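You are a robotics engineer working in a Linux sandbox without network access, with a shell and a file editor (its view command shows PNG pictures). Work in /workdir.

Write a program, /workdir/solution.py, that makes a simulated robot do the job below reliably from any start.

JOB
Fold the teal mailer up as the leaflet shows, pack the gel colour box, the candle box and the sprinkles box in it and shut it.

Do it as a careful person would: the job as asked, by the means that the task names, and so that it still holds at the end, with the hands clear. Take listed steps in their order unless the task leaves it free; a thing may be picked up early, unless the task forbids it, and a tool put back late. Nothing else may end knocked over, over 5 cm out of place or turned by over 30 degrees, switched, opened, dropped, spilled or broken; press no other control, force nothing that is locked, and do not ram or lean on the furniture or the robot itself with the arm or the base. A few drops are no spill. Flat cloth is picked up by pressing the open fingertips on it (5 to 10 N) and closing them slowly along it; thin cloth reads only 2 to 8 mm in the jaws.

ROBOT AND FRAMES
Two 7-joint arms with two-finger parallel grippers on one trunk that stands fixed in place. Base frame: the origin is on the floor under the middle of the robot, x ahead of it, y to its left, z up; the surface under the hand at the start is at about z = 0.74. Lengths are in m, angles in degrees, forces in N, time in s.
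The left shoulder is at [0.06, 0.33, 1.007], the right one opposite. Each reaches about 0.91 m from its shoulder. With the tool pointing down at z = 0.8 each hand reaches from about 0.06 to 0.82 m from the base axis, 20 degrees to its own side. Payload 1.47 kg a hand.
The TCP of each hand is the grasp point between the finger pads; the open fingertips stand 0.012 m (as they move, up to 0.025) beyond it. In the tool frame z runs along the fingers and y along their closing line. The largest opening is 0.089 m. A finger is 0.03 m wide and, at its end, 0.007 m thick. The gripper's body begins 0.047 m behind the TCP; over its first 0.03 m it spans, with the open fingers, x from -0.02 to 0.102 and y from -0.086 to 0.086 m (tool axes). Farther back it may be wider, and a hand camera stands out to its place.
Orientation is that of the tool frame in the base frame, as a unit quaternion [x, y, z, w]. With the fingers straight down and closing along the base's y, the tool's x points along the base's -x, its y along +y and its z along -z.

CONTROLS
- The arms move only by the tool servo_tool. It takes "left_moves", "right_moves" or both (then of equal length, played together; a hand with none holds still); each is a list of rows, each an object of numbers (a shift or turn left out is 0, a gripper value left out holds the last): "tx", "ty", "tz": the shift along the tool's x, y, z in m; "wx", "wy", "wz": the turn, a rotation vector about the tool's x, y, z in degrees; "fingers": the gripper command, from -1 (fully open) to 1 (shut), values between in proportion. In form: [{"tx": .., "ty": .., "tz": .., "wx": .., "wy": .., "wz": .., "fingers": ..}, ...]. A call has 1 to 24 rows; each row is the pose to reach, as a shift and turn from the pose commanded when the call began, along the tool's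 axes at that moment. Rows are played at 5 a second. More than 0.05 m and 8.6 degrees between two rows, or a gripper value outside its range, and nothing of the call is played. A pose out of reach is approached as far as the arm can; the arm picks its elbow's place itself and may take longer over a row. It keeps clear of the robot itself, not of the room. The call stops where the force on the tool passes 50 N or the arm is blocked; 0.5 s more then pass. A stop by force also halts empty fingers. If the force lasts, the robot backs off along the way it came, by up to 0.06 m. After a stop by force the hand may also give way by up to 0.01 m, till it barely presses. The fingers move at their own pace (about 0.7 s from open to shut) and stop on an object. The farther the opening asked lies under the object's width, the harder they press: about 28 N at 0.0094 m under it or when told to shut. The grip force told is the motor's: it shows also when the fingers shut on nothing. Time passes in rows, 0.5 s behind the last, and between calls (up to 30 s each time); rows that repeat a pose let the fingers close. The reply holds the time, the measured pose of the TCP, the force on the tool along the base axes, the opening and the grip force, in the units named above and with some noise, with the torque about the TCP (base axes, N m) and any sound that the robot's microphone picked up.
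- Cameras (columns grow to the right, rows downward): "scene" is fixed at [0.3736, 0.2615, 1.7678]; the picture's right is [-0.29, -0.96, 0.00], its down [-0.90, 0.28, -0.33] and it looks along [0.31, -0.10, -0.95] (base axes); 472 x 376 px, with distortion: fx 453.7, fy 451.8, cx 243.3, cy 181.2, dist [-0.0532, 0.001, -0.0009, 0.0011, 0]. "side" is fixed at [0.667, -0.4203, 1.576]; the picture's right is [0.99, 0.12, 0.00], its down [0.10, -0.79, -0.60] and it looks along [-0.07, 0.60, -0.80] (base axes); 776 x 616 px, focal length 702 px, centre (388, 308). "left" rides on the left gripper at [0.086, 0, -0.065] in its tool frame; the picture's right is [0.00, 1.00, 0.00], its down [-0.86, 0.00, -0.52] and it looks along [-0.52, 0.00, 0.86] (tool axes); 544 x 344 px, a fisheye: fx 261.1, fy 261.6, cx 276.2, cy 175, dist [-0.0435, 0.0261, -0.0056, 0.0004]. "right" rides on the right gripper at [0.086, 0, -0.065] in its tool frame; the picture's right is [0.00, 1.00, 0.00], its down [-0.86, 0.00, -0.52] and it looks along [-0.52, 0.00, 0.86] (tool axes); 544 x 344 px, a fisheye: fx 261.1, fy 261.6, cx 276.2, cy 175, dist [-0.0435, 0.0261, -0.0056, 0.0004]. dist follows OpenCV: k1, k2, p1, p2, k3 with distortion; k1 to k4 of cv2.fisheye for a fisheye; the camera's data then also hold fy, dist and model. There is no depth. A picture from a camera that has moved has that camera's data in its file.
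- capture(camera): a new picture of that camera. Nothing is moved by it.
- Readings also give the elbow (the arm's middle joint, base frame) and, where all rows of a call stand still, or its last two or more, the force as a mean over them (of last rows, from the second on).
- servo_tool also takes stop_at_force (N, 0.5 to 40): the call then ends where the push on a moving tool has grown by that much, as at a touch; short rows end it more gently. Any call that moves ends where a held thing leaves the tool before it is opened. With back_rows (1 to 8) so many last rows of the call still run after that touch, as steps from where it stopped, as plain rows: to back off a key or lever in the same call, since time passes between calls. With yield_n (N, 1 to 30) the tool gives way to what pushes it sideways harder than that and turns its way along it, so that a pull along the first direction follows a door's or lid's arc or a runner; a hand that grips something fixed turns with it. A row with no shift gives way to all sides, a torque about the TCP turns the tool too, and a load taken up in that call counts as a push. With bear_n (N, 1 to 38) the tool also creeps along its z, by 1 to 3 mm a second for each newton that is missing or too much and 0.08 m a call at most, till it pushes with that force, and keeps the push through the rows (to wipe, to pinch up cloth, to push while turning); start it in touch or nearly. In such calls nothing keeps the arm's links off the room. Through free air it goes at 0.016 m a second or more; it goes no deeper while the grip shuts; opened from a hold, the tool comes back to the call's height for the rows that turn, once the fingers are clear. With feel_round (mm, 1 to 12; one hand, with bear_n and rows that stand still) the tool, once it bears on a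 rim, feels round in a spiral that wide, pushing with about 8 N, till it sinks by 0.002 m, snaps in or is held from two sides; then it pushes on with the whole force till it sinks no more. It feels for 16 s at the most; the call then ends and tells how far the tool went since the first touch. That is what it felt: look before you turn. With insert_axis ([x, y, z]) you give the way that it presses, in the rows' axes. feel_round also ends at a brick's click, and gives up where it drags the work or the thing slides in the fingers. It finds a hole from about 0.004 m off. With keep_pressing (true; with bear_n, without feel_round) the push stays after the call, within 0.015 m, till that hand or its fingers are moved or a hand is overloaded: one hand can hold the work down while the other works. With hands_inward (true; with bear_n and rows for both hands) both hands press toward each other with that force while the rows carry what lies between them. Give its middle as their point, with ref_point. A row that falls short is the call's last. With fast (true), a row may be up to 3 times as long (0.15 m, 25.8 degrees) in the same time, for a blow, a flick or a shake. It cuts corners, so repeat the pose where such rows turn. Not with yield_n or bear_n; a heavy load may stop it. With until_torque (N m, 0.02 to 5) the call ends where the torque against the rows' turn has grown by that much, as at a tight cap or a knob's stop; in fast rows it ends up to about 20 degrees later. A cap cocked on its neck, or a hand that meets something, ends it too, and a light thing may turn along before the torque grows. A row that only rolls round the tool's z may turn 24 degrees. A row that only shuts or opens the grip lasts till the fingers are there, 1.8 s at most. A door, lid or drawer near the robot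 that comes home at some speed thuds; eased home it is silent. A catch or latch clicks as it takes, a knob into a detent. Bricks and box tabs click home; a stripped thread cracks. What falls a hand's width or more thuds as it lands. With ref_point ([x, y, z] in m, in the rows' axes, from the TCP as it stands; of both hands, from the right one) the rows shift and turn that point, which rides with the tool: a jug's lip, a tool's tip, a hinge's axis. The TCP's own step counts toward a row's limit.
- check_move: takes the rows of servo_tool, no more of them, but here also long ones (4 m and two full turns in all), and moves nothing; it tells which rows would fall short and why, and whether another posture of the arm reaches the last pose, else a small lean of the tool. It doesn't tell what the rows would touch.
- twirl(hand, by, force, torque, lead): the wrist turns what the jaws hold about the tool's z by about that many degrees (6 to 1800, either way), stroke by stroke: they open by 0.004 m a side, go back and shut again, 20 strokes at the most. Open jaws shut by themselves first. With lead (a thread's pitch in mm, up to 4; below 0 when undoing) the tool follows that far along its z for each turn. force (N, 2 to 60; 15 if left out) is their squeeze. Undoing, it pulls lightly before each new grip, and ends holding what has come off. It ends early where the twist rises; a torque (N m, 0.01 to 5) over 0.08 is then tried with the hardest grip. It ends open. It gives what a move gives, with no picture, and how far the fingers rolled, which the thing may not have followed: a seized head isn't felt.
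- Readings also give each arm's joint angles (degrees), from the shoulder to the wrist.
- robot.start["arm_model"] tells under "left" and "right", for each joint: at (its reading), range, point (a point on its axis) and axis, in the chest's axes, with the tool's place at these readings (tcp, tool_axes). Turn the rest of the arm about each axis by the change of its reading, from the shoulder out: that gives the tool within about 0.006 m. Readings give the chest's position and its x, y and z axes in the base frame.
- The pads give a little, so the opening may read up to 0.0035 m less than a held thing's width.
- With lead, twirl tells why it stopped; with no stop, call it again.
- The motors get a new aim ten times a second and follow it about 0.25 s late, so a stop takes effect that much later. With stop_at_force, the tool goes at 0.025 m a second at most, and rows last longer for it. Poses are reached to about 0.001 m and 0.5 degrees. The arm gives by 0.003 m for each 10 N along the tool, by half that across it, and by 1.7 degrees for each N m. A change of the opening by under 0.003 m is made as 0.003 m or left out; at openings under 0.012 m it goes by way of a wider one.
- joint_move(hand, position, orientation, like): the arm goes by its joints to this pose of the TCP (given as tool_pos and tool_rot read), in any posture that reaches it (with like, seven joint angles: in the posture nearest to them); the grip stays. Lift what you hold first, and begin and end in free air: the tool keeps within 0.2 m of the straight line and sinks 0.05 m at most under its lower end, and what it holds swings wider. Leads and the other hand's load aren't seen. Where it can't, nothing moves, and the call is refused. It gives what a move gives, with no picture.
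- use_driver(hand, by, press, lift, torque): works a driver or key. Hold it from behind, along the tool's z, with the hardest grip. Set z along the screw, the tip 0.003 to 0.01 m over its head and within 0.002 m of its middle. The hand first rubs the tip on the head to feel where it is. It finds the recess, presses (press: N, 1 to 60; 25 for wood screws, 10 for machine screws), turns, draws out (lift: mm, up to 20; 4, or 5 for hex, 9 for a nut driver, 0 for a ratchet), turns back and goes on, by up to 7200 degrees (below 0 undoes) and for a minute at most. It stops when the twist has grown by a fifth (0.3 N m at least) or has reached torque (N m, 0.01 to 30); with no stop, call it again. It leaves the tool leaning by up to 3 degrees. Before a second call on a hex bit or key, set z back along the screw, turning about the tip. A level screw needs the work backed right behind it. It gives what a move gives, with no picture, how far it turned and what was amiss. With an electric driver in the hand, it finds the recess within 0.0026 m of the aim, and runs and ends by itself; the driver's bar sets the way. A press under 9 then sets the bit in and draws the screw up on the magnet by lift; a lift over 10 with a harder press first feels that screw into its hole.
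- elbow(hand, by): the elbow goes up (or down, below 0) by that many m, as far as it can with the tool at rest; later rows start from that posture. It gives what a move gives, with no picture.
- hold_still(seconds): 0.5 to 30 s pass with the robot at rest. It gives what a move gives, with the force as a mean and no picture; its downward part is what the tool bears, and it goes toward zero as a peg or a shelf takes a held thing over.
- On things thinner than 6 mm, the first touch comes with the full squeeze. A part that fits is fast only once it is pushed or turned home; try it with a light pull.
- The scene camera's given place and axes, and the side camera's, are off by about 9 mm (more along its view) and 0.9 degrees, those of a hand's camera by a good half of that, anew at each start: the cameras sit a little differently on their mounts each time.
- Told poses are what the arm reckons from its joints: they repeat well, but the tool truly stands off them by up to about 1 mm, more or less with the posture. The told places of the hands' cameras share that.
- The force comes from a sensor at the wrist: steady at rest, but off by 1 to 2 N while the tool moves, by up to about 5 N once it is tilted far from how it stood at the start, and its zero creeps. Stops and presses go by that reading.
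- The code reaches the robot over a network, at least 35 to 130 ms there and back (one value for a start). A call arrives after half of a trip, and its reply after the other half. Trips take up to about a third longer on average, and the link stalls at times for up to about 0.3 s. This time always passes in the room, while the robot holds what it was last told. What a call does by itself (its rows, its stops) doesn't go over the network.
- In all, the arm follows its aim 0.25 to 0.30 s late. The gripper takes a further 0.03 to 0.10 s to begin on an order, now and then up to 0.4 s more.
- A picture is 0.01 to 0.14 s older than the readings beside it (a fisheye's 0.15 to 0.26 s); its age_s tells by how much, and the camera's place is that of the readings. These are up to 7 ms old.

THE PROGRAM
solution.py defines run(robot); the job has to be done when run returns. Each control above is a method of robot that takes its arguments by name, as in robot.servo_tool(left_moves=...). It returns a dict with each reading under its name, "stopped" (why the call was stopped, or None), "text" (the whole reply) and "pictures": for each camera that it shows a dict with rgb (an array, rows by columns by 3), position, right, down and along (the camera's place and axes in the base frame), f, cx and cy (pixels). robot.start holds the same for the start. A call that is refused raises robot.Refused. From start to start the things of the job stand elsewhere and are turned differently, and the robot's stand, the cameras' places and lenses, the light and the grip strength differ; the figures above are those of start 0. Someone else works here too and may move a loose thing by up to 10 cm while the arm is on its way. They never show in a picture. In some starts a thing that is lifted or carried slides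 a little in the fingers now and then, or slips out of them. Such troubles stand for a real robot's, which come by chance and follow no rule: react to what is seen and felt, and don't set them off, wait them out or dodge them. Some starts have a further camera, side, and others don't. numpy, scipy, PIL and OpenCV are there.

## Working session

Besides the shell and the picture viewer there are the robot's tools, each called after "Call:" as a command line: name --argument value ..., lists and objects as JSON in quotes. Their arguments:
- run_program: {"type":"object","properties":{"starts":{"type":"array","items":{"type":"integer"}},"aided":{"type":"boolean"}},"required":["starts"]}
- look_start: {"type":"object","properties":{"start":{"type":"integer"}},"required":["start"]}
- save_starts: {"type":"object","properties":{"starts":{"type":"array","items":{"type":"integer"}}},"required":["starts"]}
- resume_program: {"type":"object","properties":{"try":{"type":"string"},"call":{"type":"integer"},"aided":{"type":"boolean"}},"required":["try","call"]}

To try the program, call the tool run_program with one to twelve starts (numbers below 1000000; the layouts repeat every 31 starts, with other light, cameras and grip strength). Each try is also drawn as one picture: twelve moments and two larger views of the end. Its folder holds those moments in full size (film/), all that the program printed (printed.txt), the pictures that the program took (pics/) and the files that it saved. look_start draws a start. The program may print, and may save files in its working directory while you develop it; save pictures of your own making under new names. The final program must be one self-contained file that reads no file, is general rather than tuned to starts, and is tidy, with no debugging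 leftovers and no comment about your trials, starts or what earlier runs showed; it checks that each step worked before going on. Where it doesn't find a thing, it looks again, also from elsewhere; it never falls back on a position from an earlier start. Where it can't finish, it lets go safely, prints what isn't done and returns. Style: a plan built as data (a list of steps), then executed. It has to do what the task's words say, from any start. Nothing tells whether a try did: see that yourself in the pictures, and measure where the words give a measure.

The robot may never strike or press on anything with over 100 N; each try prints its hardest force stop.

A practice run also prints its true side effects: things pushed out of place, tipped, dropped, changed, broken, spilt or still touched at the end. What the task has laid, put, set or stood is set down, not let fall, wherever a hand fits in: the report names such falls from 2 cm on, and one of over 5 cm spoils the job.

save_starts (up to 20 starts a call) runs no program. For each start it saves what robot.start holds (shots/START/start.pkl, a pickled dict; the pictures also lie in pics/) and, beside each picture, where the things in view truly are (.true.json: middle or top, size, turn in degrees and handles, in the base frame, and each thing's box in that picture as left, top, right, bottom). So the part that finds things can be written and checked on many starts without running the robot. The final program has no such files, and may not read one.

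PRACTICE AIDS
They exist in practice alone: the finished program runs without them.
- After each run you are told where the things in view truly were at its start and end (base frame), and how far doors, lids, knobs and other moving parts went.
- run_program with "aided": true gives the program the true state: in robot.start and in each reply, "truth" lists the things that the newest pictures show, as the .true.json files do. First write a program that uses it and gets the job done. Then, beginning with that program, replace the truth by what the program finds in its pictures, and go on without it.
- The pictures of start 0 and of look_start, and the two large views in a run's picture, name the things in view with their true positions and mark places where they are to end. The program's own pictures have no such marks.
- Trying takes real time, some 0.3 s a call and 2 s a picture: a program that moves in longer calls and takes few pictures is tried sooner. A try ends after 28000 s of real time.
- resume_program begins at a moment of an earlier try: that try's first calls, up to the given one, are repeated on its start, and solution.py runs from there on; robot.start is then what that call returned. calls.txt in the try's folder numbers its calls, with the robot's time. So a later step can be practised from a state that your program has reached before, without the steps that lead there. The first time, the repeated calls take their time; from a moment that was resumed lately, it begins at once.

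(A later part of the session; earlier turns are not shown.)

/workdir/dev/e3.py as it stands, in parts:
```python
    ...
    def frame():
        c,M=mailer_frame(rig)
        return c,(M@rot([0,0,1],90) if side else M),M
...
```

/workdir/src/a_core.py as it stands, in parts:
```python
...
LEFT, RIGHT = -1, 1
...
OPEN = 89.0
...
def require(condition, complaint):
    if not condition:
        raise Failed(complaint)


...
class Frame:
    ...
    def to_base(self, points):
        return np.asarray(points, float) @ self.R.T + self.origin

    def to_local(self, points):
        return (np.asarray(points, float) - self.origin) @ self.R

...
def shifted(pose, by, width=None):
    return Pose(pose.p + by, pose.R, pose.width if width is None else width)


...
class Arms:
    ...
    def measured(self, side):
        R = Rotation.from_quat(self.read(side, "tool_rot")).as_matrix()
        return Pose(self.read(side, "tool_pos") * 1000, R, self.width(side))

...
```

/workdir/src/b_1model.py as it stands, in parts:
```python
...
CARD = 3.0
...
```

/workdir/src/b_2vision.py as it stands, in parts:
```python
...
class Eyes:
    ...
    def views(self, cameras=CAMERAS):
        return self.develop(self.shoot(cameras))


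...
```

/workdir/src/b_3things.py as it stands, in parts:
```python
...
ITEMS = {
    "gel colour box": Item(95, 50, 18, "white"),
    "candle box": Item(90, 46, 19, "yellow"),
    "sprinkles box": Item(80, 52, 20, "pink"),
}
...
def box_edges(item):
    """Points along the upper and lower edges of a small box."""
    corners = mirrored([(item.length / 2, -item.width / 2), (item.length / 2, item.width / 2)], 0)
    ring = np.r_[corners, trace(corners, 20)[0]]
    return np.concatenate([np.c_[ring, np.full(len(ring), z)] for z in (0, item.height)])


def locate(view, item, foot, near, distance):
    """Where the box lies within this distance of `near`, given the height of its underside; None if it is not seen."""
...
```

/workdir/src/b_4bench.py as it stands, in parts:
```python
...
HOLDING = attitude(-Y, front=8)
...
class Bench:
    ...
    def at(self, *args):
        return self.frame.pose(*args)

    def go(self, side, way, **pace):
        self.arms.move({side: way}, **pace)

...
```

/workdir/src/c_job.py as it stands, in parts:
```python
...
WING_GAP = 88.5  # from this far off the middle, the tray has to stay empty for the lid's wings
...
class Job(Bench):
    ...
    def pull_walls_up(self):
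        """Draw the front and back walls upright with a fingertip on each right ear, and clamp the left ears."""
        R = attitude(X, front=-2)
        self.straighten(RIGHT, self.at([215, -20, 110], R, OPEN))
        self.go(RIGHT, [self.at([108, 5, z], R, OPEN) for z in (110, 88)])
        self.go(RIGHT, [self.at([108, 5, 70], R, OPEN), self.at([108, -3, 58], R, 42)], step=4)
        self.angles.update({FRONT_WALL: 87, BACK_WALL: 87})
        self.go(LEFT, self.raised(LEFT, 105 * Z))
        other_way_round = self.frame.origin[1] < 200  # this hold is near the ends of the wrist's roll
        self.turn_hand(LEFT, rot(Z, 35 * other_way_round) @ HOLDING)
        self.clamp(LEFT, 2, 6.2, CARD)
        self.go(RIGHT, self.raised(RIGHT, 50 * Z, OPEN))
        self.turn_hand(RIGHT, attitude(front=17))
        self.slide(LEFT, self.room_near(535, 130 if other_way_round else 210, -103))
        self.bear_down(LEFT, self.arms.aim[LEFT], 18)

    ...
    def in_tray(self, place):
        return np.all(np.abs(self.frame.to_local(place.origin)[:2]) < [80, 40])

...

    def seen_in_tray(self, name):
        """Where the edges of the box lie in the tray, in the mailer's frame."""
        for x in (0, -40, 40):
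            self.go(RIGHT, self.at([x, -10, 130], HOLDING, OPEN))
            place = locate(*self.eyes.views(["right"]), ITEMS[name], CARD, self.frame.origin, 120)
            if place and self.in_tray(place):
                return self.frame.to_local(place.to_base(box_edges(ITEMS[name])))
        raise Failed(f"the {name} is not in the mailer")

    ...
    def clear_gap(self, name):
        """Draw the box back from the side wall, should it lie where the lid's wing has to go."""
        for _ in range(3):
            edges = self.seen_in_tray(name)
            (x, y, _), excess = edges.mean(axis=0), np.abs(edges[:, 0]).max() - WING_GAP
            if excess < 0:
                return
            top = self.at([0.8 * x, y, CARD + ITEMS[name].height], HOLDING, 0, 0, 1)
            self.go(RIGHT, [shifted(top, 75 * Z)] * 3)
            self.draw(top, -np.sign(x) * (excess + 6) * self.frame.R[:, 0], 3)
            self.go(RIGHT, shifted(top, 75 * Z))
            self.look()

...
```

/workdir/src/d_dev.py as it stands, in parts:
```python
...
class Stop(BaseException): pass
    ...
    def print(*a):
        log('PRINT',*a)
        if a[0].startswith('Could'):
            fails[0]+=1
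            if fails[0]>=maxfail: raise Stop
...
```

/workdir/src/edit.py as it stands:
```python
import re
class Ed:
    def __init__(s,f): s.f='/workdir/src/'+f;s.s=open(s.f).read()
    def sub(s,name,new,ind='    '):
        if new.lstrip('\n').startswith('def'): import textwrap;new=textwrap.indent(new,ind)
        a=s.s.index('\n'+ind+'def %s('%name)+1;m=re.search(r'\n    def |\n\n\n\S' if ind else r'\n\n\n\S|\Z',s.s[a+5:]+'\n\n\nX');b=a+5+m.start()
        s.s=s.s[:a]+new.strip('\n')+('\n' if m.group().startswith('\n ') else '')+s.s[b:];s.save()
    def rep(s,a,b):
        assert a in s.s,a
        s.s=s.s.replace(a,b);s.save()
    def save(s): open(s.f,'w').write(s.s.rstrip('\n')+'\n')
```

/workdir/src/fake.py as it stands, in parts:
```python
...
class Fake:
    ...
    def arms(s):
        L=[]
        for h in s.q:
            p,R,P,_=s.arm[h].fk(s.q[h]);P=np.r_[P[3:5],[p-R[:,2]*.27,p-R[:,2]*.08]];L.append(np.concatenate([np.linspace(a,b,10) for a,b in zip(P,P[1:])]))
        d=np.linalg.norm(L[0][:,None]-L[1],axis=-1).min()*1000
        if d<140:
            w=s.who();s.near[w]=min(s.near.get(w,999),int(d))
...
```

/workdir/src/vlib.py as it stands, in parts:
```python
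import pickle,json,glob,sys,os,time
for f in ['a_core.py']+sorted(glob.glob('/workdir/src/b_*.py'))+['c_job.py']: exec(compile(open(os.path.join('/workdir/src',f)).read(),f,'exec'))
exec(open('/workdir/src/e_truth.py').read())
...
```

```bash
cd /workdir/src; cat > /tmp/p.py <<'E'
from edit import Ed
e=Ed('c_job.py')
e.sub('seen_in_tray','''
def seen_in_tray(self, name, needed=True):
    """Where the edges of the box lie in the tray, in the mailer's frame."""
    for x in (0, -40, 40):
        self.go(RIGHT, self.at([x, -10, 130], HOLDING, OPEN))
        place = locate(*self.eyes.views(["right"]), ITEMS[name], CARD, self.frame.origin, 120)
        if place and self.in_tray(place):
            return self.frame.to_local(place.to_base(box_edges(ITEMS[name])))
    require(not needed, f"the {name} is not in the mailer")
    return None
''')
e.rep('''            edges = self.seen_in_tray(name)
            (x, y, _), excess = edges.mean(axis=0), np.abs(edges[:, 0]).max() - WING_GAP
            if excess < 0:
                return
''','''            edges = self.seen_in_tray(name, needed=False)
            excess = 0 if edges is None else np.abs(edges[:, 0]).max() - WING_GAP
            if excess <= 0:
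                return
            x, y, _ = edges.mean(axis=0)
''')
E
PYTHONPATH=. python3 /tmp/p.py; for r in 064_start60 064_start1003 064_start1012; do echo $r; awk '/^== 5.2/{p=1} /^== 6.0/{p=0} p' ../runs/$r/log.txt | sed 's/  */ /g' | cut -c1-150 | grep -v turn_hand; done
```

```text
064_start60
== 5.2 pull_walls_up #155 t281 | 
#156 t285 straighten:3 L -1,1,22 R 0,0,0
#157 t286 pull_walls_up:4 L -1,0,23 R 1,0,1
#158 t289 pull_walls_up:5 bw=83 fw=83 rbe=92 rfe=90 L -1,1,22 R 1,0,4
#159 t290 pull_walls_up:7 L -1,0,0 R 0,0,4
#162 t298 approach:3 L 0,0,0 R 0,0,5
look #165 pull_walls_up ag 0.98 0.3s err -0.3,-0.8,-0.1 ea-+=98(90)
#166 t300 clamp:3 L 0,0,0 R 1,0,5
#167 t302 pinch:1 m467,256,742/-94/0 lbe=89 lfe=89 L 1,-1,0 R 0,0,5
#168 t303 pull_walls_up:11 m467,257,742/-94/0 lbe=90 lfe=90 rbe=91 rfe=89 L -1,0,0 R 0,0,0
#171 t310 slide:3 m535,212,742/-103/0 L -1,0,0 R 0,0,0
#172 t312 bear_down:2 m535,212,741/-103/0 fw=84 L -1,2,12 R 0,0,0
#173 t313 press_harder:3 L 0,1,16 R 0,0,0
== 5.3 raise_side 1 #173 t313 | 
look #176 raise_side ag 0.99 0.5s err -0.1,0.3,0.0 ea-+=99(90)
#177 t315 raise_side:8 L 0,1,17 R 0,0,0
#178 t318 raise_side:8 riw=65 row=6 rwt=13 L 0,0,17 R 5,-1,2
#179 t319 raise_side:8 riw=66 row=35 rwt=14 L 0,1,17 R 4,0,1
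#180 t321 raise_side:8 riw=44 row=72 rwt=8 L 0,0,16 R 1,0,0
#181 t324 raise_side:8 rfe=90 riw=50 row=90 L -1,2,14 R 0,0,2
#182 t326 raise_side:9 rfe=91 riw=64 rwt=13 L -1,0,18 R 0,1,2
look #185 raise_side ag 0.97 0.9s err 1.5,-0.0,-0.0 wa-=92(84) ea-+=101(90) ea+-=84(91) ea++=85(91) ou+=90(90)
== 5.4 roll_side 1 #185 t326 | 
#186 t330 roll_side:17 rbe=90 rfe=90 riw=134 L -1,1,14 R -2,0,2
#187 t331 press:2 riw=127 rwt=41 L 0,2,15 R -5,-1,5
#188 t332 press:3 riw=123 rwt=54 L -1,1,15 R 2,-4,11
#189 t333 press:4 riw=120 rwt=60 L 0,0,17 R 3,-2,14
#190 t335 press_harder:3 riw=119 L -1,2,14 R -3,3,14
#191 t336 press_harder:3 rwt=61 L 0,0,17 R -5,3,14
#192 t338 press_harder:3 riw=109 rwt=71 L 0,0,17 R -3,4,22
#193 t339 press_harder:3 riw=105 rwt=76 L -1,1,14 R -3,3,28
#194 t340 press_harder:3 riw=102 rwt=78 L -1,3,13 R -2,2,32
#195 t342 press_harder:3 riw=101 rwt=80 L -1,1,17 R -3,2,35 heard: click, click
== 5.5 let_go 1 #195 t342 | 
#196 t344 let_go:2 rwt=78 L -1,1,16 R 0,0,0
064_start1003
== 5.2 pull_walls_up #154 t282 | 
#155 t286 straighten:3 L -3,-1,24 R 0,0,0
#156 t288 pull_walls_up:4 L -2,-1,24 R -1,0,0
#157 t290 pull_walls_up:5 bw=82 fw=85 rbe=92 rfe=90 L -3,-1,24 R 0,0,3
#158 t292 pull_walls_up:7 l=-6 L 0,-1,1 R 0,0,3
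#161 t298 approach:3 rbe=93 rfe=91 L 0,-1,0 R -1,0,4
look #164 pull_walls_up ag 0.96 0.3s err -1.1,1.0,-0.2
#165 t300 clamp:3 L 1,0,1 R 0,0,4
#166 t302 pinch:1 lbe=90 lfe=90 rbe=92 rfe=90 L 0,-1,3 R 0,0,4
#167 t303 pull_walls_up:11 m461,259,742/-96/0 rbe=91 L 0,0,2 R 0,-1,0
#170 t310 slide:3 m533,249,742/-103/0 L 0,-2,3 R -1,0,0
#171 t312 bear_down:2 m533,249,741/-103/0 fw=86 L -1,2,15 R -1,0,0
== 5.3 raise_side 1 #171 t312 | 
look #174 raise_side ag 0.98 0.3s err -1.3,1.5,-0.3 ea+-=97(90)
#175 t314 raise_side:8 L -2,3,13 R -1,-1,0
#176 t317 raise_side:8 riw=66 row=6 rwt=11 L -1,2,16 R 4,0,0
#177 t318 raise_side:8 m533,250,741/-103/0 riw=70 row=37 rwt=12 L -1,-1,18 R 4,0,2
#178 t320 raise_side:8 riw=47 row=74 rwt=6 L -1,-1,17 R 1,1,1
#179 t322 raise_side:8 rfe=91 riw=56 row=90 rwt=8 L -1,1,16 R -1,-1,1
#180 t324 raise_side:9 rfe=92 riw=70 rwt=11 L -1,-1,18 R -1,-1,1
look #183 raise_side ag 0.96 0.6s err 1.2,1.9,-0.2 ou+=91(90)
== 5.4 roll_side 1 #183 t324 | 
#184 t327 roll_side:17 rbe=90 rfe=91 riw=133 rwt=12 L -1,0,17 R -3,0,2
#185 t328 press:2 m533,249,741/-103/0 rfe=90 riw=125 rwt=46 L -1,1,14 R -4,0,5
#186 t330 press:3 riw=122 rwt=55 L -1,-1,18 R 0,-3,10
#187 t331 press:4 riw=121 rwt=59 L 0,-1,18 R 0,-1,9
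#188 t333 press_harder:3 riw=119 rwt=60 L 0,0,17 R -5,3,14
#189 t334 press_harder:3 riw=118 rwt=62 L -1,2,14 R -1,2,21
#190 t336 press_harder:3 riw=114 rwt=66 L -1,1,15 R 0,2,25
#191 t337 press_harder:3 m532,249,742/-103/0 L 1,-1,2 R 0,-1,3 stopped in row 4 (right hand): the held thing left the tool; the commanded pose is now 
#192 t339 press_harder:3 m533,249,741/-103/0 riw=108 rwt=72 L 3,-4,18 R 1,0,31
#193 t341 press_harder:3 riw=103 rwt=77 L 3,-3,18 R -2,1,33
#194 t342 press_harder:3 riw=101 rwt=80 L 3,-3,17 R -1,0,36 heard: click, click
== 5.5 let_go 1 #194 t342 | 
#195 t344 let_go:2 riw=100 rwt=79 L 3,-5,17 R -1,-1,0
064_start1012
== 5.2 pull_walls_up #154 t280 | 
#155 t285 straighten:3 L 0,1,20 R 0,0,0
#156 t286 pull_walls_up:4 L 0,2,20 R 0,0,0
#157 t289 pull_walls_up:5 bw=83 fw=86 rbe=92 L 0,-1,2 R 0,0,3 stopped in row 7 (right hand): the held thing left the tool; the commanded pose is now t
#158 t291 pull_walls_up:5 bw=84 fw=88 L 0,-1,24 R 0,0,5
#159 t292 pull_walls_up:7 fw=89 l=-12 L 0,0,0 R 0,0,4
#162 t300 approach:3 L 0,0,0 R 0,0,4
look #165 pull_walls_up ag 0.96 0.3s err -0.7,-0.8,-0.1
#166 t303 clamp:3 L -1,0,0 R 0,0,5
#167 t304 pinch:1 lbe=89 lfe=89 L 1,0,0 R 0,0,4
#168 t305 pull_walls_up:11 m427,284,741/-89/0 lfe=90 rbe=90 rfe=90 L 0,0,1 R 0,0,0
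#171 t312 slide:3 m535,259,742/-103/0 fw=88 L 0,0,0 R 0,0,0
#172 t314 bear_down:2 m536,259,741/-103/0 bw=86 fw=90 L 0,1,13 R -1,0,0
#173 t315 press_harder:3 L 0,2,16 R 0,0,0
== 5.3 raise_side 1 #173 t315 | 
look #176 raise_side ag 0.99 0.3s err -2.5,-0.7,-0.0
#177 t318 raise_side:8 L 0,2,15 R 0,0,0
#178 t321 raise_side:8 riw=68 row=4 rwt=13 L -1,2,15 R 5,-1,3
#179 t322 raise_side:8 m536,260,741/-103/0 riw=74 row=36 L -1,2,14 R 3,-1,3
#180 t324 raise_side:8 riw=50 row=72 rwt=7 L -1,2,15 R 1,0,1
#181 t327 raise_side:8 riw=58 row=90 rwt=8 L -2,1,15 R -1,0,3
#182 t329 raise_side:9 riw=71 rwt=11 L -1,0,16 R -1,0,3
look #185 raise_side ag 0.98 1.0s err -1.3,-0.7,0.1 ou+=88(90)
== 5.4 roll_side 1 #185 t329 | 
#186 t333 roll_side:17 riw=134 L -1,1,15 R 1,0,3
#187 t334 press:2 riw=129 rwt=39 L -1,2,15 R -1,1,5
#188 t335 press:3 riw=125 rwt=50 L -2,2,15 R 6,-3,12
#189 t337 press:4 riw=122 rwt=57 L -2,2,15 R 6,-1,10
#190 t339 press_harder:3 riw=119 rwt=60 L -2,1,15 R -5,4,15
#191 t340 press_harder:3 riw=100 rwt=80 L -2,2,15 R -1,2,19 heard: click, click
#192 t342 press_harder:3 riw=99 rwt=82 L -2,2,15 R -2,2,25
#193 t343 press_harder:3 riw=94 rwt=87 L -2,2,15 R -1,2,30
#194 t344 press_harder:3 riw=92 rwt=88 L -2,2,15 R 0,0,34
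== 5.5 let_go 1 #194 t344 | 
#195 t347 let_go:2 L -2,2,15 R 0,0,0
```

```bash
cd /workdir/src; cat > /tmp/pw.py <<'E'
import pickle,glob,sys,numpy as np
for d in sorted(sum([glob.glob(f'/workdir/runs/{n}_*') for n in sys.argv[1:]],[])):
    try: data=pickle.load(open(d+'/data.pkl','rb'))
    except Exception: continue
    T={};out={}
    A=lambda k:T['teal mailer '+k]['now']
    for n,who,r,aim in data:
        for t in r.get('truth') or []: T[t['name']]=t
        if not T or 'right_tool_pos' not in r: continue
        m=T['teal mailer'];a=np.radians(m['yaw']);v=(np.array(r['right_tool_pos'])-[*m['centre'][:2],.74])*1000
        if who.startswith('pull_walls_up') and r['right_grip_width']<.05 and 'a' not in out and not r['stopped']:
            out['a']='tool %.1f,%.1f,%.1f w%.1f F%.1f bw %.1f fw %.1f'%(v[0]*np.cos(a)+v[1]*np.sin(a),-v[0]*np.sin(a)+v[1]*np.cos(a),v[2],r['right_grip_width']*1000,r['right_force'][2],A('back wall'),A('front wall'))
        if who.startswith('raise_side') and 'b' not in out: out['b']='| bw %.1f fw %.1f'%(A('back wall'),A('front wall'))
        if 'click' in r['text']: out['c%d'%n]='click F%.0f'%max(r['right_force'][2],r['left_force'][2])
        if who.startswith('find'): out['e']='rwt %.0f lwt %.0f'%(A('right wall top'),A('left wall top'));break
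    print(d[14:].ljust(14),*out.values())
E
python3 /tmp/pw.py 064; cat b_1model.py
```

```text
064_start1000  tool 106.3,-2.7,83.6 w42.8 F4.5 bw 84.0 fw 88.1 | bw 84.7 fw 89.1 click F23 click F22 rwt 88 lwt 87
064_start1001  tool 109.1,-0.5,81.9 w41.6 F3.6 bw 87.5 fw 90.1 | bw 88.0 fw 90.4 click F24 click F21 rwt 85 lwt 88
064_start1003  tool 106.5,-0.8,83.3 w41.9 F3.5 bw 81.9 fw 85.0 | bw 82.3 fw 85.6 click F36 click F18 rwt 78 lwt 89
064_start1006  tool 106.7,-2.1,85.0 w42.9 F4.3 bw 84.7 fw 85.1 | bw 86.2 fw 86.8 click F23 click F17 rwt 86 lwt 92
064_start1012  tool 105.2,-3.8,83.9 w39.7 F4.7 bw 83.9 fw 87.8 | bw 85.7 fw 89.8 click F19 click F21 rwt 86 lwt 89
064_start1013  tool 106.4,0.1,82.8 w41.3 F3.7 bw 88.0 fw 87.7 | bw 88.3 fw 88.5 click F21 click F20 rwt 86 lwt 89
064_start1014  tool 108.6,-2.4,82.5 w42.5 F4.2 bw 87.5 fw 88.9 | bw 89.0 fw 90.8 click F17 click F20 rwt 89 lwt 88
064_start1015  tool 107.6,-0.9,84.6 w41.2 F4.5 bw 87.7 fw 84.6 | bw 88.5 fw 85.7 click F23 click F24 rwt 86 lwt 80
064_start46    tool 107.3,-1.2,83.0 w41.1 F4.4 bw 84.4 fw 87.4 | bw 85.3 fw 88.7 click F18 click F22 rwt 87 lwt 90
064_start60    tool 106.9,-2.6,83.7 w40.9 F4.0 bw 82.8 fw 83.1 | bw 83.4 fw 83.8 click F35 click F24 rwt 77 lwt 87
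064_start70    tool 108.4,-1.6,84.1 w40.8 F5.0 bw 83.0 fw 87.5 | bw 84.1 fw 89.0 click F23 click F21 rwt 86 lwt 90
064_start81    tool 105.3,-0.4,84.4 w38.8 F3.0 bw 83.6 fw 85.5 | bw 84.2 fw 86.6 click F23 click F21 rwt 85 lwt 88


# ------------------------------------------------------------------------------------ mailer

FRONT, BACK = -1, 1
CARD = 3.0
HALF_LENGTH, HALF_DEPTH, HEIGHT = 108.3, 66.5, 68.3

Panel = namedtuple("Panel", "parent way hinge outline")


def mirrored(half, axis):
    """An outline made of `half` and its mirror image, with coordinate `axis` turned round."""
    half = np.array(half, float)
    return np.r_[half, (half * np.where(np.arange(2) == axis, -1, 1))[::-1]]


def cutting_pattern():
    """The panels of the flat blank: what each hangs on, which way it points, its crease and outline."""
    panels = {
        "floor": Panel(None, Y, 0, mirrored([(108.3, -66.5), (108.3, 66.5)], 0)),
        ("wall", FRONT): Panel("floor", -Y, 66.5, mirrored(
            [(105, -66.5), (105, -134.3), (11, -134.3), (9, -127.5), (3.5, -123.8)], 0)),
        ("wall", BACK): Panel("floor", Y, 66.5, mirrored([(105, 66.5), (105, 134.8)], 0)),
        "lid": Panel(("wall", BACK), Y, 134.8, mirrored([(96.5, 134.8), (96.5, 264.5)], 0)),
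        "flap": Panel("lid", Y, 264.5, mirrored(
            [(93, 264.5), (93, 309), (90.7, 317.5), (84.5, 323.7), (76, 326)], 0)),
    }
    ear = np.array([(105, 132.7), (141.5, 130.5), (166.5, 117), (166.5, 74.5), (163, 70.3), (105, 70.3)])
    wing = np.array([(96.3, 137), (105, 138), (120, 146), (135, 161), (147, 178), (156, 193), (156, 237), (96.3, 258)])
    for side in (LEFT, RIGHT):
        for end in (FRONT, BACK):
            panels["ear", side, end] = Panel(("wall", end), side * X, 105, ear * [side, end])
        panels["wing", side] = Panel("lid", side * X, 96.3, wing * [side, 1])
        parent = "floor"
        for name, (x0, y0), (x1, y1) in (("outer", (108.3, 68.5), (176.2, 68.5)), ("top", (176.2, 64.5), (183.1, 64.5)),
                                         ("inner", (183.1, 64.5), (249.7, 61.5))):
            panels[name, side] = Panel(parent, side * X, x0, mirrored([(side * x0, y0), (side * x1, y1)], 1))
            parent = name, side
    return panels


PANELS = cutting_pattern()


def folded(angles):
    """For each panel, the turn and shift that take it from the flat blank to where these folds put it."""
    places = {None: (np.eye(3), np.zeros(3))}
    for name, panel in PANELS.items():
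        R, t = places[panel.parent]
        if angles.get(name):
            Q, hinge = rot(np.cross(panel.way, Z), angles[name]), panel.hinge * panel.way + CARD / 2 * Z
            R, t = R @ Q, t + R @ (hinge - Q @ hinge)
        places[name] = R, t
    return places


def trace(outline, spacing):
    """Points along a closed outline, and the outline's direction at each."""
    points, ways = [], []
    for a, b in zip(outline, np.roll(outline, -1, axis=0)):
        count = int(np.linalg.norm(b - a) / spacing) + 1
        points += [a + (b - a) * (i + 0.5) / count for i in range(count)]
        ways += [unit(b - a)] * count
    return np.array(points), np.array(ways)


class Shape:
    """The edges of all panels, as points."""

    def __init__(self, spacing=7):
        traces = [trace(panel.outline, spacing) for panel in PANELS.values()]
        self.panel = np.concatenate([[i] * len(points) for i, (points, _) in enumerate(traces)])
        points, ways = map(np.concatenate, zip(*traces))
        self.points, self.ways = np.c_[points, np.full(len(points), CARD / 2)], np.c_[ways, np.zeros(len(ways))]

    def place(self, frame, angles):
        """Where the points are, in the middle of the card, with the edge's direction and the card's normal."""
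        places = folded(angles)
        R, t = (np.array([places[name][i] for name in PANELS])[self.panel] for i in (0, 1))
        return (frame.to_base(np.einsum("nij,nj->ni", R, self.points) + t),
                np.einsum("nij,nj->ni", R, self.ways) @ frame.R.T, R[:, :, 2] @ frame.R.T)

    def inside(self, angles):
        """Points spread over the faces of the panels, in the mailer's frame."""
        points = self.place(BASE, angles)[0] - BASE.origin
        middles = np.array([points[self.panel == i].mean(0) for i in range(len(PANELS))])[self.panel]
        share = np.resize([0.85, 0.7, 0.4, 0.85, 0.6], len(points))[:, None]
        return (middles + share * (points - middles))[::3]


SHAPE = Shape()
```

```bash
cd /workdir/src; cat > /tmp/p.py <<'E'
from edit import Ed
e=Ed('c_job.py')
e.rep('''        self.go(RIGHT, [self.at([108, 5, 70], R, OPEN), self.at([108, -3, 58], R, 42)], step=4)
''','''        down = self.at([108, -3, 58], R, 42)
        self.go(RIGHT, [self.at([108, 5, 70], R, OPEN), down], step=4)
        self.go(RIGHT, [shifted(down, (down.p - self.arms.measured(RIGHT).p) * Z)] * 2)
''')
E
PYTHONPATH=. python3 /tmp/p.py; ./mk ""; python3 fake.py 0 11 2>&1 | tail -20; cat a_core.py b_*.py c_job.py > ../solution.py; awk 'length>120' ../solution.py; python3 -m pyflakes ../solution.py; cp ../solution.py ../final_v2.py
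```

```text
0 t 576  485,315,-97 535,310,-103 555,140,-97 450,230,-90 480,150,-90 
 call 100 pull_walls_up5 ('l', 0, [-16, 12, 12, 144, -5, 17, 176])
11 t 574  485,245,-93 535,240,-103 555,120,-97 480,180,-90 480,130,-90 
python3.13: No module named pyflakes
```

Call:
run_program --starts '[1016,1017,1018,1019,1020,1021,1022,1023,1024,1025,1026,1027]'

```text
start 1016: the program ran to its end; ended at 801 s after 501 calls; force stops 0; side effects: none; picture: runs/067_start1016/film.png
truly, at the start (base frame, m): teal mailer middle [0.544, 0.224, 0.741], turned -63.0 degrees; gel colour box middle [0.64, -0.171, 0.757], turned -105.0 degrees; teal mailer inside top [0.548, 0.226, 0.743], turned -63.0 degrees; candle box middle [0.464, -0.117, 0.757], turned -104.0 degrees; sprinkles box middle [0.552, -0.144, 0.758], turned -111.0 degrees; black slate board middle [0.552, -0.144, 0.744], turned -107.0 degrees; teal mailer front wall middle [0.454, 0.179, 0.741], turned to 0.0 degrees (shut 90.0, open 0.0); teal mailer left front ear middle [0.395, 0.3, 0.741], turned to -0.0 degrees (shut 90.0, open 0.0); teal mailer right front ear middle [0.516, 0.059, 0.741], turned to -0.0 degrees (shut 90.0, open 0.0); teal mailer right inner wall middle [0.641, 0.03, 0.741], turned to 0.0 degrees (shut 90.0, open 0.0); teal mailer left outer wall middle [0.48, 0.351, 0.741], turned to 0.0 degrees (shut 90.0, open 0.0); teal mailer right outer wall middle [0.608, 0.097, 0.741], turned to 0.0 degrees (shut 90.0, open 0.0); teal mailer right wall top middle [0.625, 0.063, 0.741], turned to 0.0 degrees (shut 90.0, open 0.0); teal mailer left wall top middle [0.463, 0.385, 0.741], turned to 0.0 degrees (shut 90.0, open 0.0); teal mailer back wall middle [0.634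, 0.269, 0.741], turned to -0.0 degrees (shut 90.0, open 0.0); teal mailer left inner wall middle [0.447, 0.417, 0.741], turned to 0.0 degrees (shut 90.0, open 0.0)
truly, at the end (base frame, m): teal mailer middle [0.477, 0.134, 0.741], turned -89.0 degrees; gel colour box middle [0.476, 0.198, 0.752], turned 0.0 degrees; teal mailer inside top [0.481, 0.134, 0.743], turned -89.0 degrees; candle box middle [0.477, 0.077, 0.752], turned 1.0 degrees; sprinkles box middle [0.476, 0.135, 0.753], turned 0.0 degrees; teal mailer left wall top middle [0.476, 0.239, 0.81], turned to 88.8 degrees (shut 90.0, open 0.0); teal mailer left outer wall middle [0.476, 0.243, 0.776], turned to 89.6 degrees (shut 90.0, open 0.0); teal mailer left inner wall middle [0.476, 0.236, 0.776], turned to 90.6 degrees (shut 90.0, open 0.0); teal mailer left lid wing middle [0.476, 0.232, 0.782], turned to 89.2 degrees (shut 90.0, open 0.0); teal mailer left back ear middle [0.512, 0.24, 0.774], turned to 89.6 degrees (shut 90.0, open 0.0); teal mailer left front ear middle [0.439, 0.239, 0.775], turned to 89.6 degrees (shut 90.0, open 0.0); teal mailer lid middle [0.477, 0.134, 0.807], turned to 90.7 degrees (shut 90.0, open 0.0); teal mailer back wall middle [0.543, 0.135, 0.776], turned to 91.1 degrees (shut 90.0, open 0.0); teal mailer tuck flap middle [0.413, 0.134, 0.775], turned to 88.9 degrees (shut 90.0, open 0.0); teal mailer front wall middle [0.41, 0.134, 0.775], turned to 89.2 degrees (shut 90.0, open 0.0); black slate board middle [0.552, -0.144, 0.744], turned -107.0 degrees
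truly, parts that move: teal mailer front wall turns from 90 (shut) to 0 (open) degrees: 0 at the start, 0 to 134.3 on the way, 89.2 at the end; teal mailer left front ear turns from 90 (shut) to 0 (open) degrees: -0 at the start, -0.4 to 154.9 on the way, 89.6 at the end; teal mailer right front ear turns from 90 (shut) to 0 (open) degrees: -0 at the start, -0.4 to 157.8 on the way, 89.6 at the end; teal mailer right inner wall turns from 90 (shut) to 0 (open) degrees: 0 at the start, 0 to 133.3 on the way, 97 at the end; teal mailer left outer wall turns from 90 (shut) to 0 (open) degrees: 0 at the start, 0 to 90.4 on the way, 89.6 at the end; teal mailer right outer wall turns from 90 (shut) to 0 (open) degrees: 0 at the start, -0.3 to 90.4 on the way, 89.6 at the end; teal mailer right wall top turns from 90 (shut) to 0 (open) degrees: 0 at the start, 0 to 87.4 on the way, 82.3 at the end; teal mailer left wall top turns from 90 (shut) to 0 (open) degrees: 0 at the start, -3.1 to 90.5 on the way, 88.8 at the end
Could not raise the back wall: the fold ('wall', -1) stands at only 14 degrees
The mailer is folded, packed and shut.

start 1017: the program ran to its end; ended at 648 s after 416 calls; force stops 1, the hardest at 50 N; side effects: none; picture: runs/067_start1017/film.png
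truly, at the start (base frame, m): teal mailer middle [0.498, 0.151, 0.741], turned -57.0 degrees; gel colour box middle [0.537, -0.277, 0.757], turned -96.0 degrees; teal mailer inside top [0.501, 0.153, 0.743], turned -57.0 degrees; candle box middle [0.354, -0.251, 0.757], turned -95.0 degrees; sprinkles box middle [0.446, -0.264, 0.758], turned -102.0 degrees; teal mailer front wall middle [0.414, 0.096, 0.741], turned to 0.0 degrees (shut 90.0, open 0.0); teal mailer right front ear middle [0.489, -0.016, 0.741], turned to -0.0 degrees (shut 90.0, open 0.0); teal mailer left front ear middle [0.341, 0.209, 0.741], turned to -0.0 degrees (shut 90.0, open 0.0); teal mailer right outer wall middle [0.576, 0.032, 0.741], turned to 0.0 degrees (shut 90.0, open 0.0); teal mailer left outer wall middle [0.42, 0.27, 0.741], turned to 0.0 degrees (shut 90.0, open 0.0); teal mailer back wall middle [0.582, 0.207, 0.741], turned to -0.0 degrees (shut 90.0, open 0.0); black slate board middle [0.446, -0.264, 0.744], turned -98.0 degrees; teal mailer right wall top middle [0.597, 0.001, 0.741], turned to 0.0 degrees (shut 90.0, open 0.0); teal mailer left wall top middle [0.399, 0.301, 0.741], turned to 0.0 degrees (shut 90.0, open 0.0); teal mailer right back ear middle [0.655, 0.093, 0.741], turned to 0.0 degrees (shut 90.0, open 0.0); teal mailer left back ear middle [0.507, 0.319, 0.741], turned to 0.0 degrees (shut 90.0, open 0.0)
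truly, at the end (base frame, m): teal mailer middle [0.481, 0.128, 0.741], turned -90.0 degrees; gel colour box middle [0.48, 0.188, 0.752], turned 0.0 degrees; teal mailer inside top [0.485, 0.128, 0.743], turned -90.0 degrees; candle box middle [0.483, 0.064, 0.752], turned 1.0 degrees; sprinkles box middle [0.478, 0.125, 0.753], turned 0.0 degrees; teal mailer left wall top middle [0.481, 0.233, 0.81], turned to 88.0 degrees (shut 90.0, open 0.0); teal mailer left outer wall middle [0.481, 0.237, 0.776], turned to 89.6 degrees (shut 90.0, open 0.0); teal mailer left inner wall middle [0.481, 0.229, 0.776], turned to 91.4 degrees (shut 90.0, open 0.0); teal mailer left lid wing middle [0.481, 0.225, 0.782], turned to 89.5 degrees (shut 90.0, open 0.0); teal mailer left front ear middle [0.444, 0.233, 0.775], turned to 89.6 degrees (shut 90.0, open 0.0); teal mailer left back ear middle [0.516, 0.233, 0.774], turned to 89.6 degrees (shut 90.0, open 0.0); teal mailer lid middle [0.482, 0.128, 0.807], turned to 90.8 degrees (shut 90.0, open 0.0); teal mailer tuck flap middle [0.417, 0.128, 0.774], turned to 88.8 degrees (shut 90.0, open 0.0); teal mailer front wall middle [0.414, 0.128, 0.775], turned to 89.2 degrees (shut 90.0, open 0.0); teal mailer back wall middle [0.547, 0.129, 0.776], turned to 91.1 degrees (shut 90.0, open 0.0); teal mailer right wall top middle [0.482, 0.023, 0.81], turned to 86.1 degrees (shut 90.0, open 0.0)
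truly, parts that move: teal mailer front wall turns from 90 (shut) to 0 (open) degrees: 0 at the start, 0 to 135.1 on the way, 89.2 at the end; teal mailer right front ear turns from 90 (shut) to 0 (open) degrees: -0 at the start, -1.9 to 159.9 on the way, 89.6 at the end; teal mailer left front ear turns from 90 (shut) to 0 (open) degrees: -0 at the start, -1.9 to 156.7 on the way, 89.6 at the end; teal mailer right outer wall turns from 90 (shut) to 0 (open) degrees: 0 at the start, -0.5 to 90.4 on the way, 89.6 at the end; teal mailer left outer wall turns from 90 (shut) to 0 (open) degrees: 0 at the start, 0 to 90.4 on the way, 89.6 at the end; teal mailer back wall turns from 90 (shut) to 0 (open) degrees: -0 at the start, -1.6 to 124.1 on the way, 91.1 at the end; teal mailer right wall top turns from 90 (shut) to 0 (open) degrees: 0 at the start, 0 to 90.6 on the way, 86.1 at the end; teal mailer left wall top turns from 90 (shut) to 0 (open) degrees: 0 at the start, -1.9 to 89.5 on the way, 88 at the end
The mailer is folded, packed and shut.

start 1018: the program ran to its end; ended at 659 s after 421 calls; force stops 0; side effects: none; picture: runs/067_start1018/film.png
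truly, at the start (base frame, m): teal mailer middle [0.439, 0.175, 0.741], turned -85.0 degrees; gel colour box middle [0.391, -0.247, 0.757], turned 79.0 degrees; teal mailer inside top [0.443, 0.176, 0.743], turned -85.0 degrees; candle box middle [0.57, -0.289, 0.757], turned 80.0 degrees; sprinkles box middle [0.48, -0.268, 0.758], turned 73.0 degrees; black slate board middle [0.48, -0.268, 0.744], turned 77.0 degrees; teal mailer front wall middle [0.339, 0.166, 0.741], turned to 0.0 degrees (shut 90.0, open 0.0); teal mailer back wall middle [0.539, 0.184, 0.741], turned to -0.0 degrees (shut 90.0, open 0.0); teal mailer right outer wall middle [0.452, 0.033, 0.741], turned to 0.0 degrees (shut 90.0, open 0.0); teal mailer right front ear middle [0.352, 0.032, 0.741], turned to -0.0 degrees (shut 90.0, open 0.0); teal mailer right back ear middle [0.55, 0.05, 0.741], turned to 0.0 degrees (shut 90.0, open 0.0); teal mailer left outer wall middle [0.426, 0.317, 0.741], turned to 0.0 degrees (shut 90.0, open 0.0); teal mailer right wall top middle [0.455, -0.004, 0.741], turned to 0.0 degrees (shut 90.0, open 0.0); teal mailer left front ear middle [0.328, 0.301, 0.741], turned to -0.0 degrees (shut 90.0, open 0.0); teal mailer left back ear middle [0.526, 0.319, 0.741], turned to 0.0 degrees (shut 90.0, open 0.0); teal mailer left wall top middle [0.423, 0.355, 0.741], turned to 0.0 degrees (shut 90.0, open 0.0)
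truly, at the end (base frame, m): teal mailer middle [0.479, 0.131, 0.741], turned -90.0 degrees; gel colour box middle [0.481, 0.191, 0.752], turned 179.0 degrees; teal mailer inside top [0.483, 0.131, 0.743], turned -90.0 degrees; candle box middle [0.472, 0.068, 0.752], turned 178.0 degrees; sprinkles box middle [0.476, 0.129, 0.753], turned 180.0 degrees; teal mailer left wall top middle [0.48, 0.236, 0.81], turned to 87.2 degrees (shut 90.0, open 0.0); teal mailer left outer wall middle [0.48, 0.239, 0.776], turned to 89.6 degrees (shut 90.0, open 0.0); teal mailer left inner wall middle [0.48, 0.232, 0.776], turned to 92.2 degrees (shut 90.0, open 0.0); teal mailer left lid wing middle [0.48, 0.228, 0.782], turned to 89.7 degrees (shut 90.0, open 0.0); teal mailer left back ear middle [0.515, 0.236, 0.774], turned to 89.6 degrees (shut 90.0, open 0.0); teal mailer left front ear middle [0.443, 0.236, 0.775], turned to 89.6 degrees (shut 90.0, open 0.0); teal mailer lid middle [0.479, 0.131, 0.807], turned to 90.8 degrees (shut 90.0, open 0.0); teal mailer back wall middle [0.545, 0.13, 0.776], turned to 91.1 degrees (shut 90.0, open 0.0); teal mailer tuck flap middle [0.415, 0.131, 0.774], turned to 88.8 degrees (shut 90.0, open 0.0); teal mailer front wall middle [0.412, 0.131, 0.775], turned to 89.2 degrees (shut 90.0, open 0.0); teal mailer right wall top middle [0.479, 0.026, 0.81], turned to 83.1 degrees (shut 90.0, open 0.0)
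truly, parts that move: teal mailer front wall turns from 90 (shut) to 0 (open) degrees: 0 at the start, 0 to 134.9 on the way, 89.2 at the end; teal mailer back wall turns from 90 (shut) to 0 (open) degrees: -0 at the start, -1.6 to 126.4 on the way, 91.1 at the end; teal mailer right outer wall turns from 90 (shut) to 0 (open) degrees: 0 at the start, -0.3 to 90.5 on the way, 89.6 at the end; teal mailer right front ear turns from 90 (shut) to 0 (open) degrees: -0 at the start, -1.2 to 158.3 on the way, 89.6 at the end; teal mailer right back ear turns from 90 (shut) to 0 (open) degrees: 0 at the start, 0 to 159.9 on the way, 89.6 at the end; teal mailer left outer wall turns from 90 (shut) to 0 (open) degrees: 0 at the start, 0 to 90.4 on the way, 89.6 at the end; teal mailer right wall top turns from 90 (shut) to 0 (open) degrees: 0 at the start, 0 to 86.7 on the way, 83.1 at the end; teal mailer left front ear turns from 90 (shut) to 0 (open) degrees: -0 at the start, -1.2 to 155.6 on the way, 89.6 at the end
The mailer is folded, packed and shut.

start 1019: the program ran to its end; ended at 687 s after 426 calls; force stops 1, the hardest at 50 N; side effects: none; picture: runs/067_start1019/film.png
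truly, at the start (base frame, m): teal mailer middle [0.499, 0.152, 0.741], turned -52.0 degrees; gel colour box middle [0.563, -0.232, 0.757], turned -119.0 degrees; teal mailer inside top [0.502, 0.154, 0.743], turned -52.0 degrees; candle box middle [0.405, -0.138, 0.757], turned -118.0 degrees; sprinkles box middle [0.484, -0.185, 0.758], turned -125.0 degrees; teal mailer front wall middle [0.419, 0.091, 0.741], turned to 0.0 degrees (shut 90.0, open 0.0); black slate board middle [0.484, -0.185, 0.744], turned -121.0 degrees; teal mailer left front ear middle [0.337, 0.198, 0.741], turned to -0.0 degrees (shut 90.0, open 0.0); teal mailer left outer wall middle [0.411, 0.265, 0.741], turned to 0.0 degrees (shut 90.0, open 0.0); teal mailer left wall top middle [0.388, 0.294, 0.741], turned to 0.0 degrees (shut 90.0, open 0.0); teal mailer back wall middle [0.578, 0.214, 0.741], turned to -0.0 degrees (shut 90.0, open 0.0); teal mailer left back ear middle [0.494, 0.32, 0.741], turned to 0.0 degrees (shut 90.0, open 0.0); teal mailer left inner wall middle [0.366, 0.323, 0.741], turned to 0.0 degrees (shut 90.0, open 0.0); teal mailer right front ear middle [0.503, -0.015, 0.741], turned to -0.0 degrees (shut 90.0, open 0.0); teal mailer right outer wall middle [0.586, 0.039, 0.741], turned to 0.0 degrees (shut 90.0, open 0.0); teal mailer right wall top middle [0.609, 0.01, 0.741], turned to 0.0 degrees (shut 90.0, open 0.0)
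truly, at the end (base frame, m): teal mailer middle [0.475, 0.13, 0.741], turned -89.0 degrees; gel colour box middle [0.471, 0.183, 0.752], turned 0.0 degrees; teal mailer inside top [0.479, 0.13, 0.743], turned -89.0 degrees; candle box middle [0.473, 0.062, 0.752], turned 1.0 degrees; sprinkles box middle [0.473, 0.123, 0.753], turned 2.0 degrees; teal mailer left wall top middle [0.473, 0.235, 0.81], turned to 87.0 degrees (shut 90.0, open 0.0); teal mailer left outer wall middle [0.473, 0.238, 0.776], turned to 89.6 degrees (shut 90.0, open 0.0); teal mailer left inner wall middle [0.473, 0.231, 0.776], turned to 92.4 degrees (shut 90.0, open 0.0); teal mailer left back ear middle [0.509, 0.235, 0.774], turned to 89.6 degrees (shut 90.0, open 0.0); teal mailer left lid wing middle [0.473, 0.226, 0.782], turned to 92.5 degrees (shut 90.0, open 0.0); teal mailer left front ear middle [0.436, 0.234, 0.775], turned to 89.6 degrees (shut 90.0, open 0.0); teal mailer lid middle [0.475, 0.13, 0.807], turned to 90.9 degrees (shut 90.0, open 0.0); black slate board middle [0.484, -0.185, 0.744], turned -121.0 degrees; teal mailer back wall middle [0.54, 0.131, 0.776], turned to 91.1 degrees (shut 90.0, open 0.0); teal mailer tuck flap middle [0.411, 0.129, 0.774], turned to 88.8 degrees (shut 90.0, open 0.0); teal mailer front wall middle [0.408, 0.129, 0.775], turned to 89.2 degrees (shut 90.0, open 0.0)
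truly, parts that move: teal mailer front wall turns from 90 (shut) to 0 (open) degrees: 0 at the start, 0 to 133.5 on the way, 89.2 at the end; teal mailer left front ear turns from 90 (shut) to 0 (open) degrees: -0 at the start, -0 to 158 on the way, 89.6 at the end; teal mailer left outer wall turns from 90 (shut) to 0 (open) degrees: 0 at the start, 0 to 90.4 on the way, 89.6 at the end; teal mailer left wall top turns from 90 (shut) to 0 (open) degrees: 0 at the start, -2.8 to 88.9 on the way, 87 at the end; teal mailer back wall turns from 90 (shut) to 0 (open) degrees: -0 at the start, -1.6 to 124.3 on the way, 91.1 at the end; teal mailer left back ear turns from 90 (shut) to 0 (open) degrees: 0 at the start, -1.2 to 156.9 on the way, 89.6 at the end; teal mailer left inner wall turns from 90 (shut) to 0 (open) degrees: 0 at the start, 0 to 135.8 on the way, 92.4 at the end; teal mailer right front ear turns from 90 (shut) to 0 (open) degrees: -0 at the start, -0 to 159.5 on the way, 89.6 at the end
The mailer is folded, packed and shut.

start 1020: the program ran to its end; ended at 670 s after 421 calls; force stops 0; side effects: none; picture: runs/067_start1020/film.png
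truly, at the start (base frame, m): teal mailer middle [0.472, 0.163, 0.741], turned -61.0 degrees; gel colour box middle [0.558, -0.343, 0.757], turned -136.0 degrees; teal mailer inside top [0.475, 0.165, 0.743], turned -61.0 degrees; candle box middle [0.436, -0.205, 0.757], turned -135.0 degrees; sprinkles box middle [0.497, -0.274, 0.758], turned -142.0 degrees; teal mailer front wall middle [0.384, 0.114, 0.741], turned to 0.0 degrees (shut 90.0, open 0.0); teal mailer right front ear middle [0.452, -0.003, 0.741], turned to -0.0 degrees (shut 90.0, open 0.0); teal mailer right outer wall middle [0.542, 0.039, 0.741], turned to 0.0 degrees (shut 90.0, open 0.0); teal mailer back wall middle [0.559, 0.213, 0.741], turned to -0.0 degrees (shut 90.0, open 0.0); teal mailer right wall top middle [0.56, 0.007, 0.741], turned to 0.0 degrees (shut 90.0, open 0.0); teal mailer left front ear middle [0.319, 0.232, 0.741], turned to -0.0 degrees (shut 90.0, open 0.0); teal mailer left outer wall middle [0.401, 0.287, 0.741], turned to 0.0 degrees (shut 90.0, open 0.0); teal mailer right back ear middle [0.624, 0.094, 0.741], turned to 0.0 degrees (shut 90.0, open 0.0); teal mailer right inner wall middle [0.578, -0.025, 0.741], turned to 0.0 degrees (shut 90.0, open 0.0); teal mailer left wall top middle [0.383, 0.32, 0.741], turned to 0.0 degrees (shut 90.0, open 0.0); teal mailer left back ear middle [0.492, 0.329, 0.741], turned to 0.0 degrees (shut 90.0, open 0.0)
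truly, at the end (base frame, m): teal mailer middle [0.477, 0.13, 0.741], turned -89.0 degrees; teal mailer inside top [0.481, 0.13, 0.743], turned -89.0 degrees; candle box middle [0.475, 0.068, 0.752], turned 2.0 degrees; sprinkles box middle [0.474, 0.129, 0.753], turned 1.0 degrees; teal mailer left wall top middle [0.476, 0.235, 0.81], turned to 86.1 degrees (shut 90.0, open 0.0); teal mailer left outer wall middle [0.476, 0.239, 0.776], turned to 89.6 degrees (shut 90.0, open 0.0); teal mailer left inner wall middle [0.476, 0.232, 0.776], turned to 93.2 degrees (shut 90.0, open 0.0); teal mailer left lid wing middle [0.476, 0.228, 0.782], turned to 89.1 degrees (shut 90.0, open 0.0); teal mailer left back ear middle [0.511, 0.236, 0.774], turned to 89.6 degrees (shut 90.0, open 0.0); teal mailer left front ear middle [0.439, 0.235, 0.775], turned to 89.6 degrees (shut 90.0, open 0.0); teal mailer lid middle [0.477, 0.13, 0.807], turned to 90.7 degrees (shut 90.0, open 0.0); teal mailer back wall middle [0.543, 0.131, 0.776], turned to 91.1 degrees (shut 90.0, open 0.0); teal mailer tuck flap middle [0.413, 0.129, 0.775], turned to 89.0 degrees (shut 90.0, open 0.0); teal mailer front wall middle [0.41, 0.129, 0.775], turned to 89.2 degrees (shut 90.0, open 0.0); teal mailer right wall top middle [0.479, 0.025, 0.81], turned to 86.5 degrees (shut 90.0, open 0.0); black slate board middle [0.497, -0.274, 0.744], turned -138.0 degrees
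truly, parts that move: teal mailer front wall turns from 90 (shut) to 0 (open) degrees: 0 at the start, 0 to 134.8 on the way, 89.2 at the end; teal mailer right front ear turns from 90 (shut) to 0 (open) degrees: -0 at the start, -1.2 to 157.6 on the way, 89.6 at the end; teal mailer right outer wall turns from 90 (shut) to 0 (open) degrees: 0 at the start, -0.3 to 90.5 on the way, 89.6 at the end; teal mailer back wall turns from 90 (shut) to 0 (open) degrees: -0 at the start, -1.6 to 125.4 on the way, 91.1 at the end; teal mailer right wall top turns from 90 (shut) to 0 (open) degrees: 0 at the start, 0 to 90.1 on the way, 86.5 at the end; teal mailer left front ear turns from 90 (shut) to 0 (open) degrees: -0 at the start, -1.2 to 155.3 on the way, 89.6 at the end; teal mailer left outer wall turns from 90 (shut) to 0 (open) degrees: 0 at the start, 0 to 90.4 on the way, 89.6 at the end; teal mailer right back ear turns from 90 (shut) to 0 (open) degrees: 0 at the start, 0 to 159.4 on the way, 89.6 at the end
The mailer is folded, packed and shut.

start 1021: the program ran to its end; ended at 680 s after 417 calls; force stops 0; side effects: none; picture: runs/067_start1021/film.png
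truly, at the start (base frame, m): teal mailer middle [0.455, 0.22, 0.741], turned -79.0 degrees; gel colour box middle [0.572, -0.22, 0.757], turned -92.0 degrees; teal mailer inside top [0.459, 0.221, 0.743], turned -79.0 degrees; candle box middle [0.388, -0.207, 0.757], turned -91.0 degrees; sprinkles box middle [0.48, -0.213, 0.758], turned -98.0 degrees; black slate board middle [0.48, -0.213, 0.744], turned -94.0 degrees; teal mailer front wall middle [0.356, 0.202, 0.741], turned to 0.0 degrees (shut 90.0, open 0.0); teal mailer right inner wall middle [0.494, 0.007, 0.741], turned to 0.0 degrees (shut 90.0, open 0.0); teal mailer right wall top middle [0.488, 0.043, 0.741], turned to 0.0 degrees (shut 90.0, open 0.0); teal mailer left front ear middle [0.333, 0.335, 0.741], turned to -0.0 degrees (shut 90.0, open 0.0); teal mailer left outer wall middle [0.429, 0.36, 0.741], turned to 0.0 degrees (shut 90.0, open 0.0); teal mailer back wall middle [0.554, 0.238, 0.741], turned to -0.0 degrees (shut 90.0, open 0.0); teal mailer right front ear middle [0.382, 0.069, 0.741], turned to -0.0 degrees (shut 90.0, open 0.0); teal mailer right outer wall middle [0.481, 0.08, 0.741], turned to 0.0 degrees (shut 90.0, open 0.0); teal mailer left wall top middle [0.422, 0.397, 0.741], turned to 0.0 degrees (shut 90.0, open 0.0); teal mailer left back ear middle [0.528, 0.371, 0.741], turned to 0.0 degrees (shut 90.0, open 0.0)
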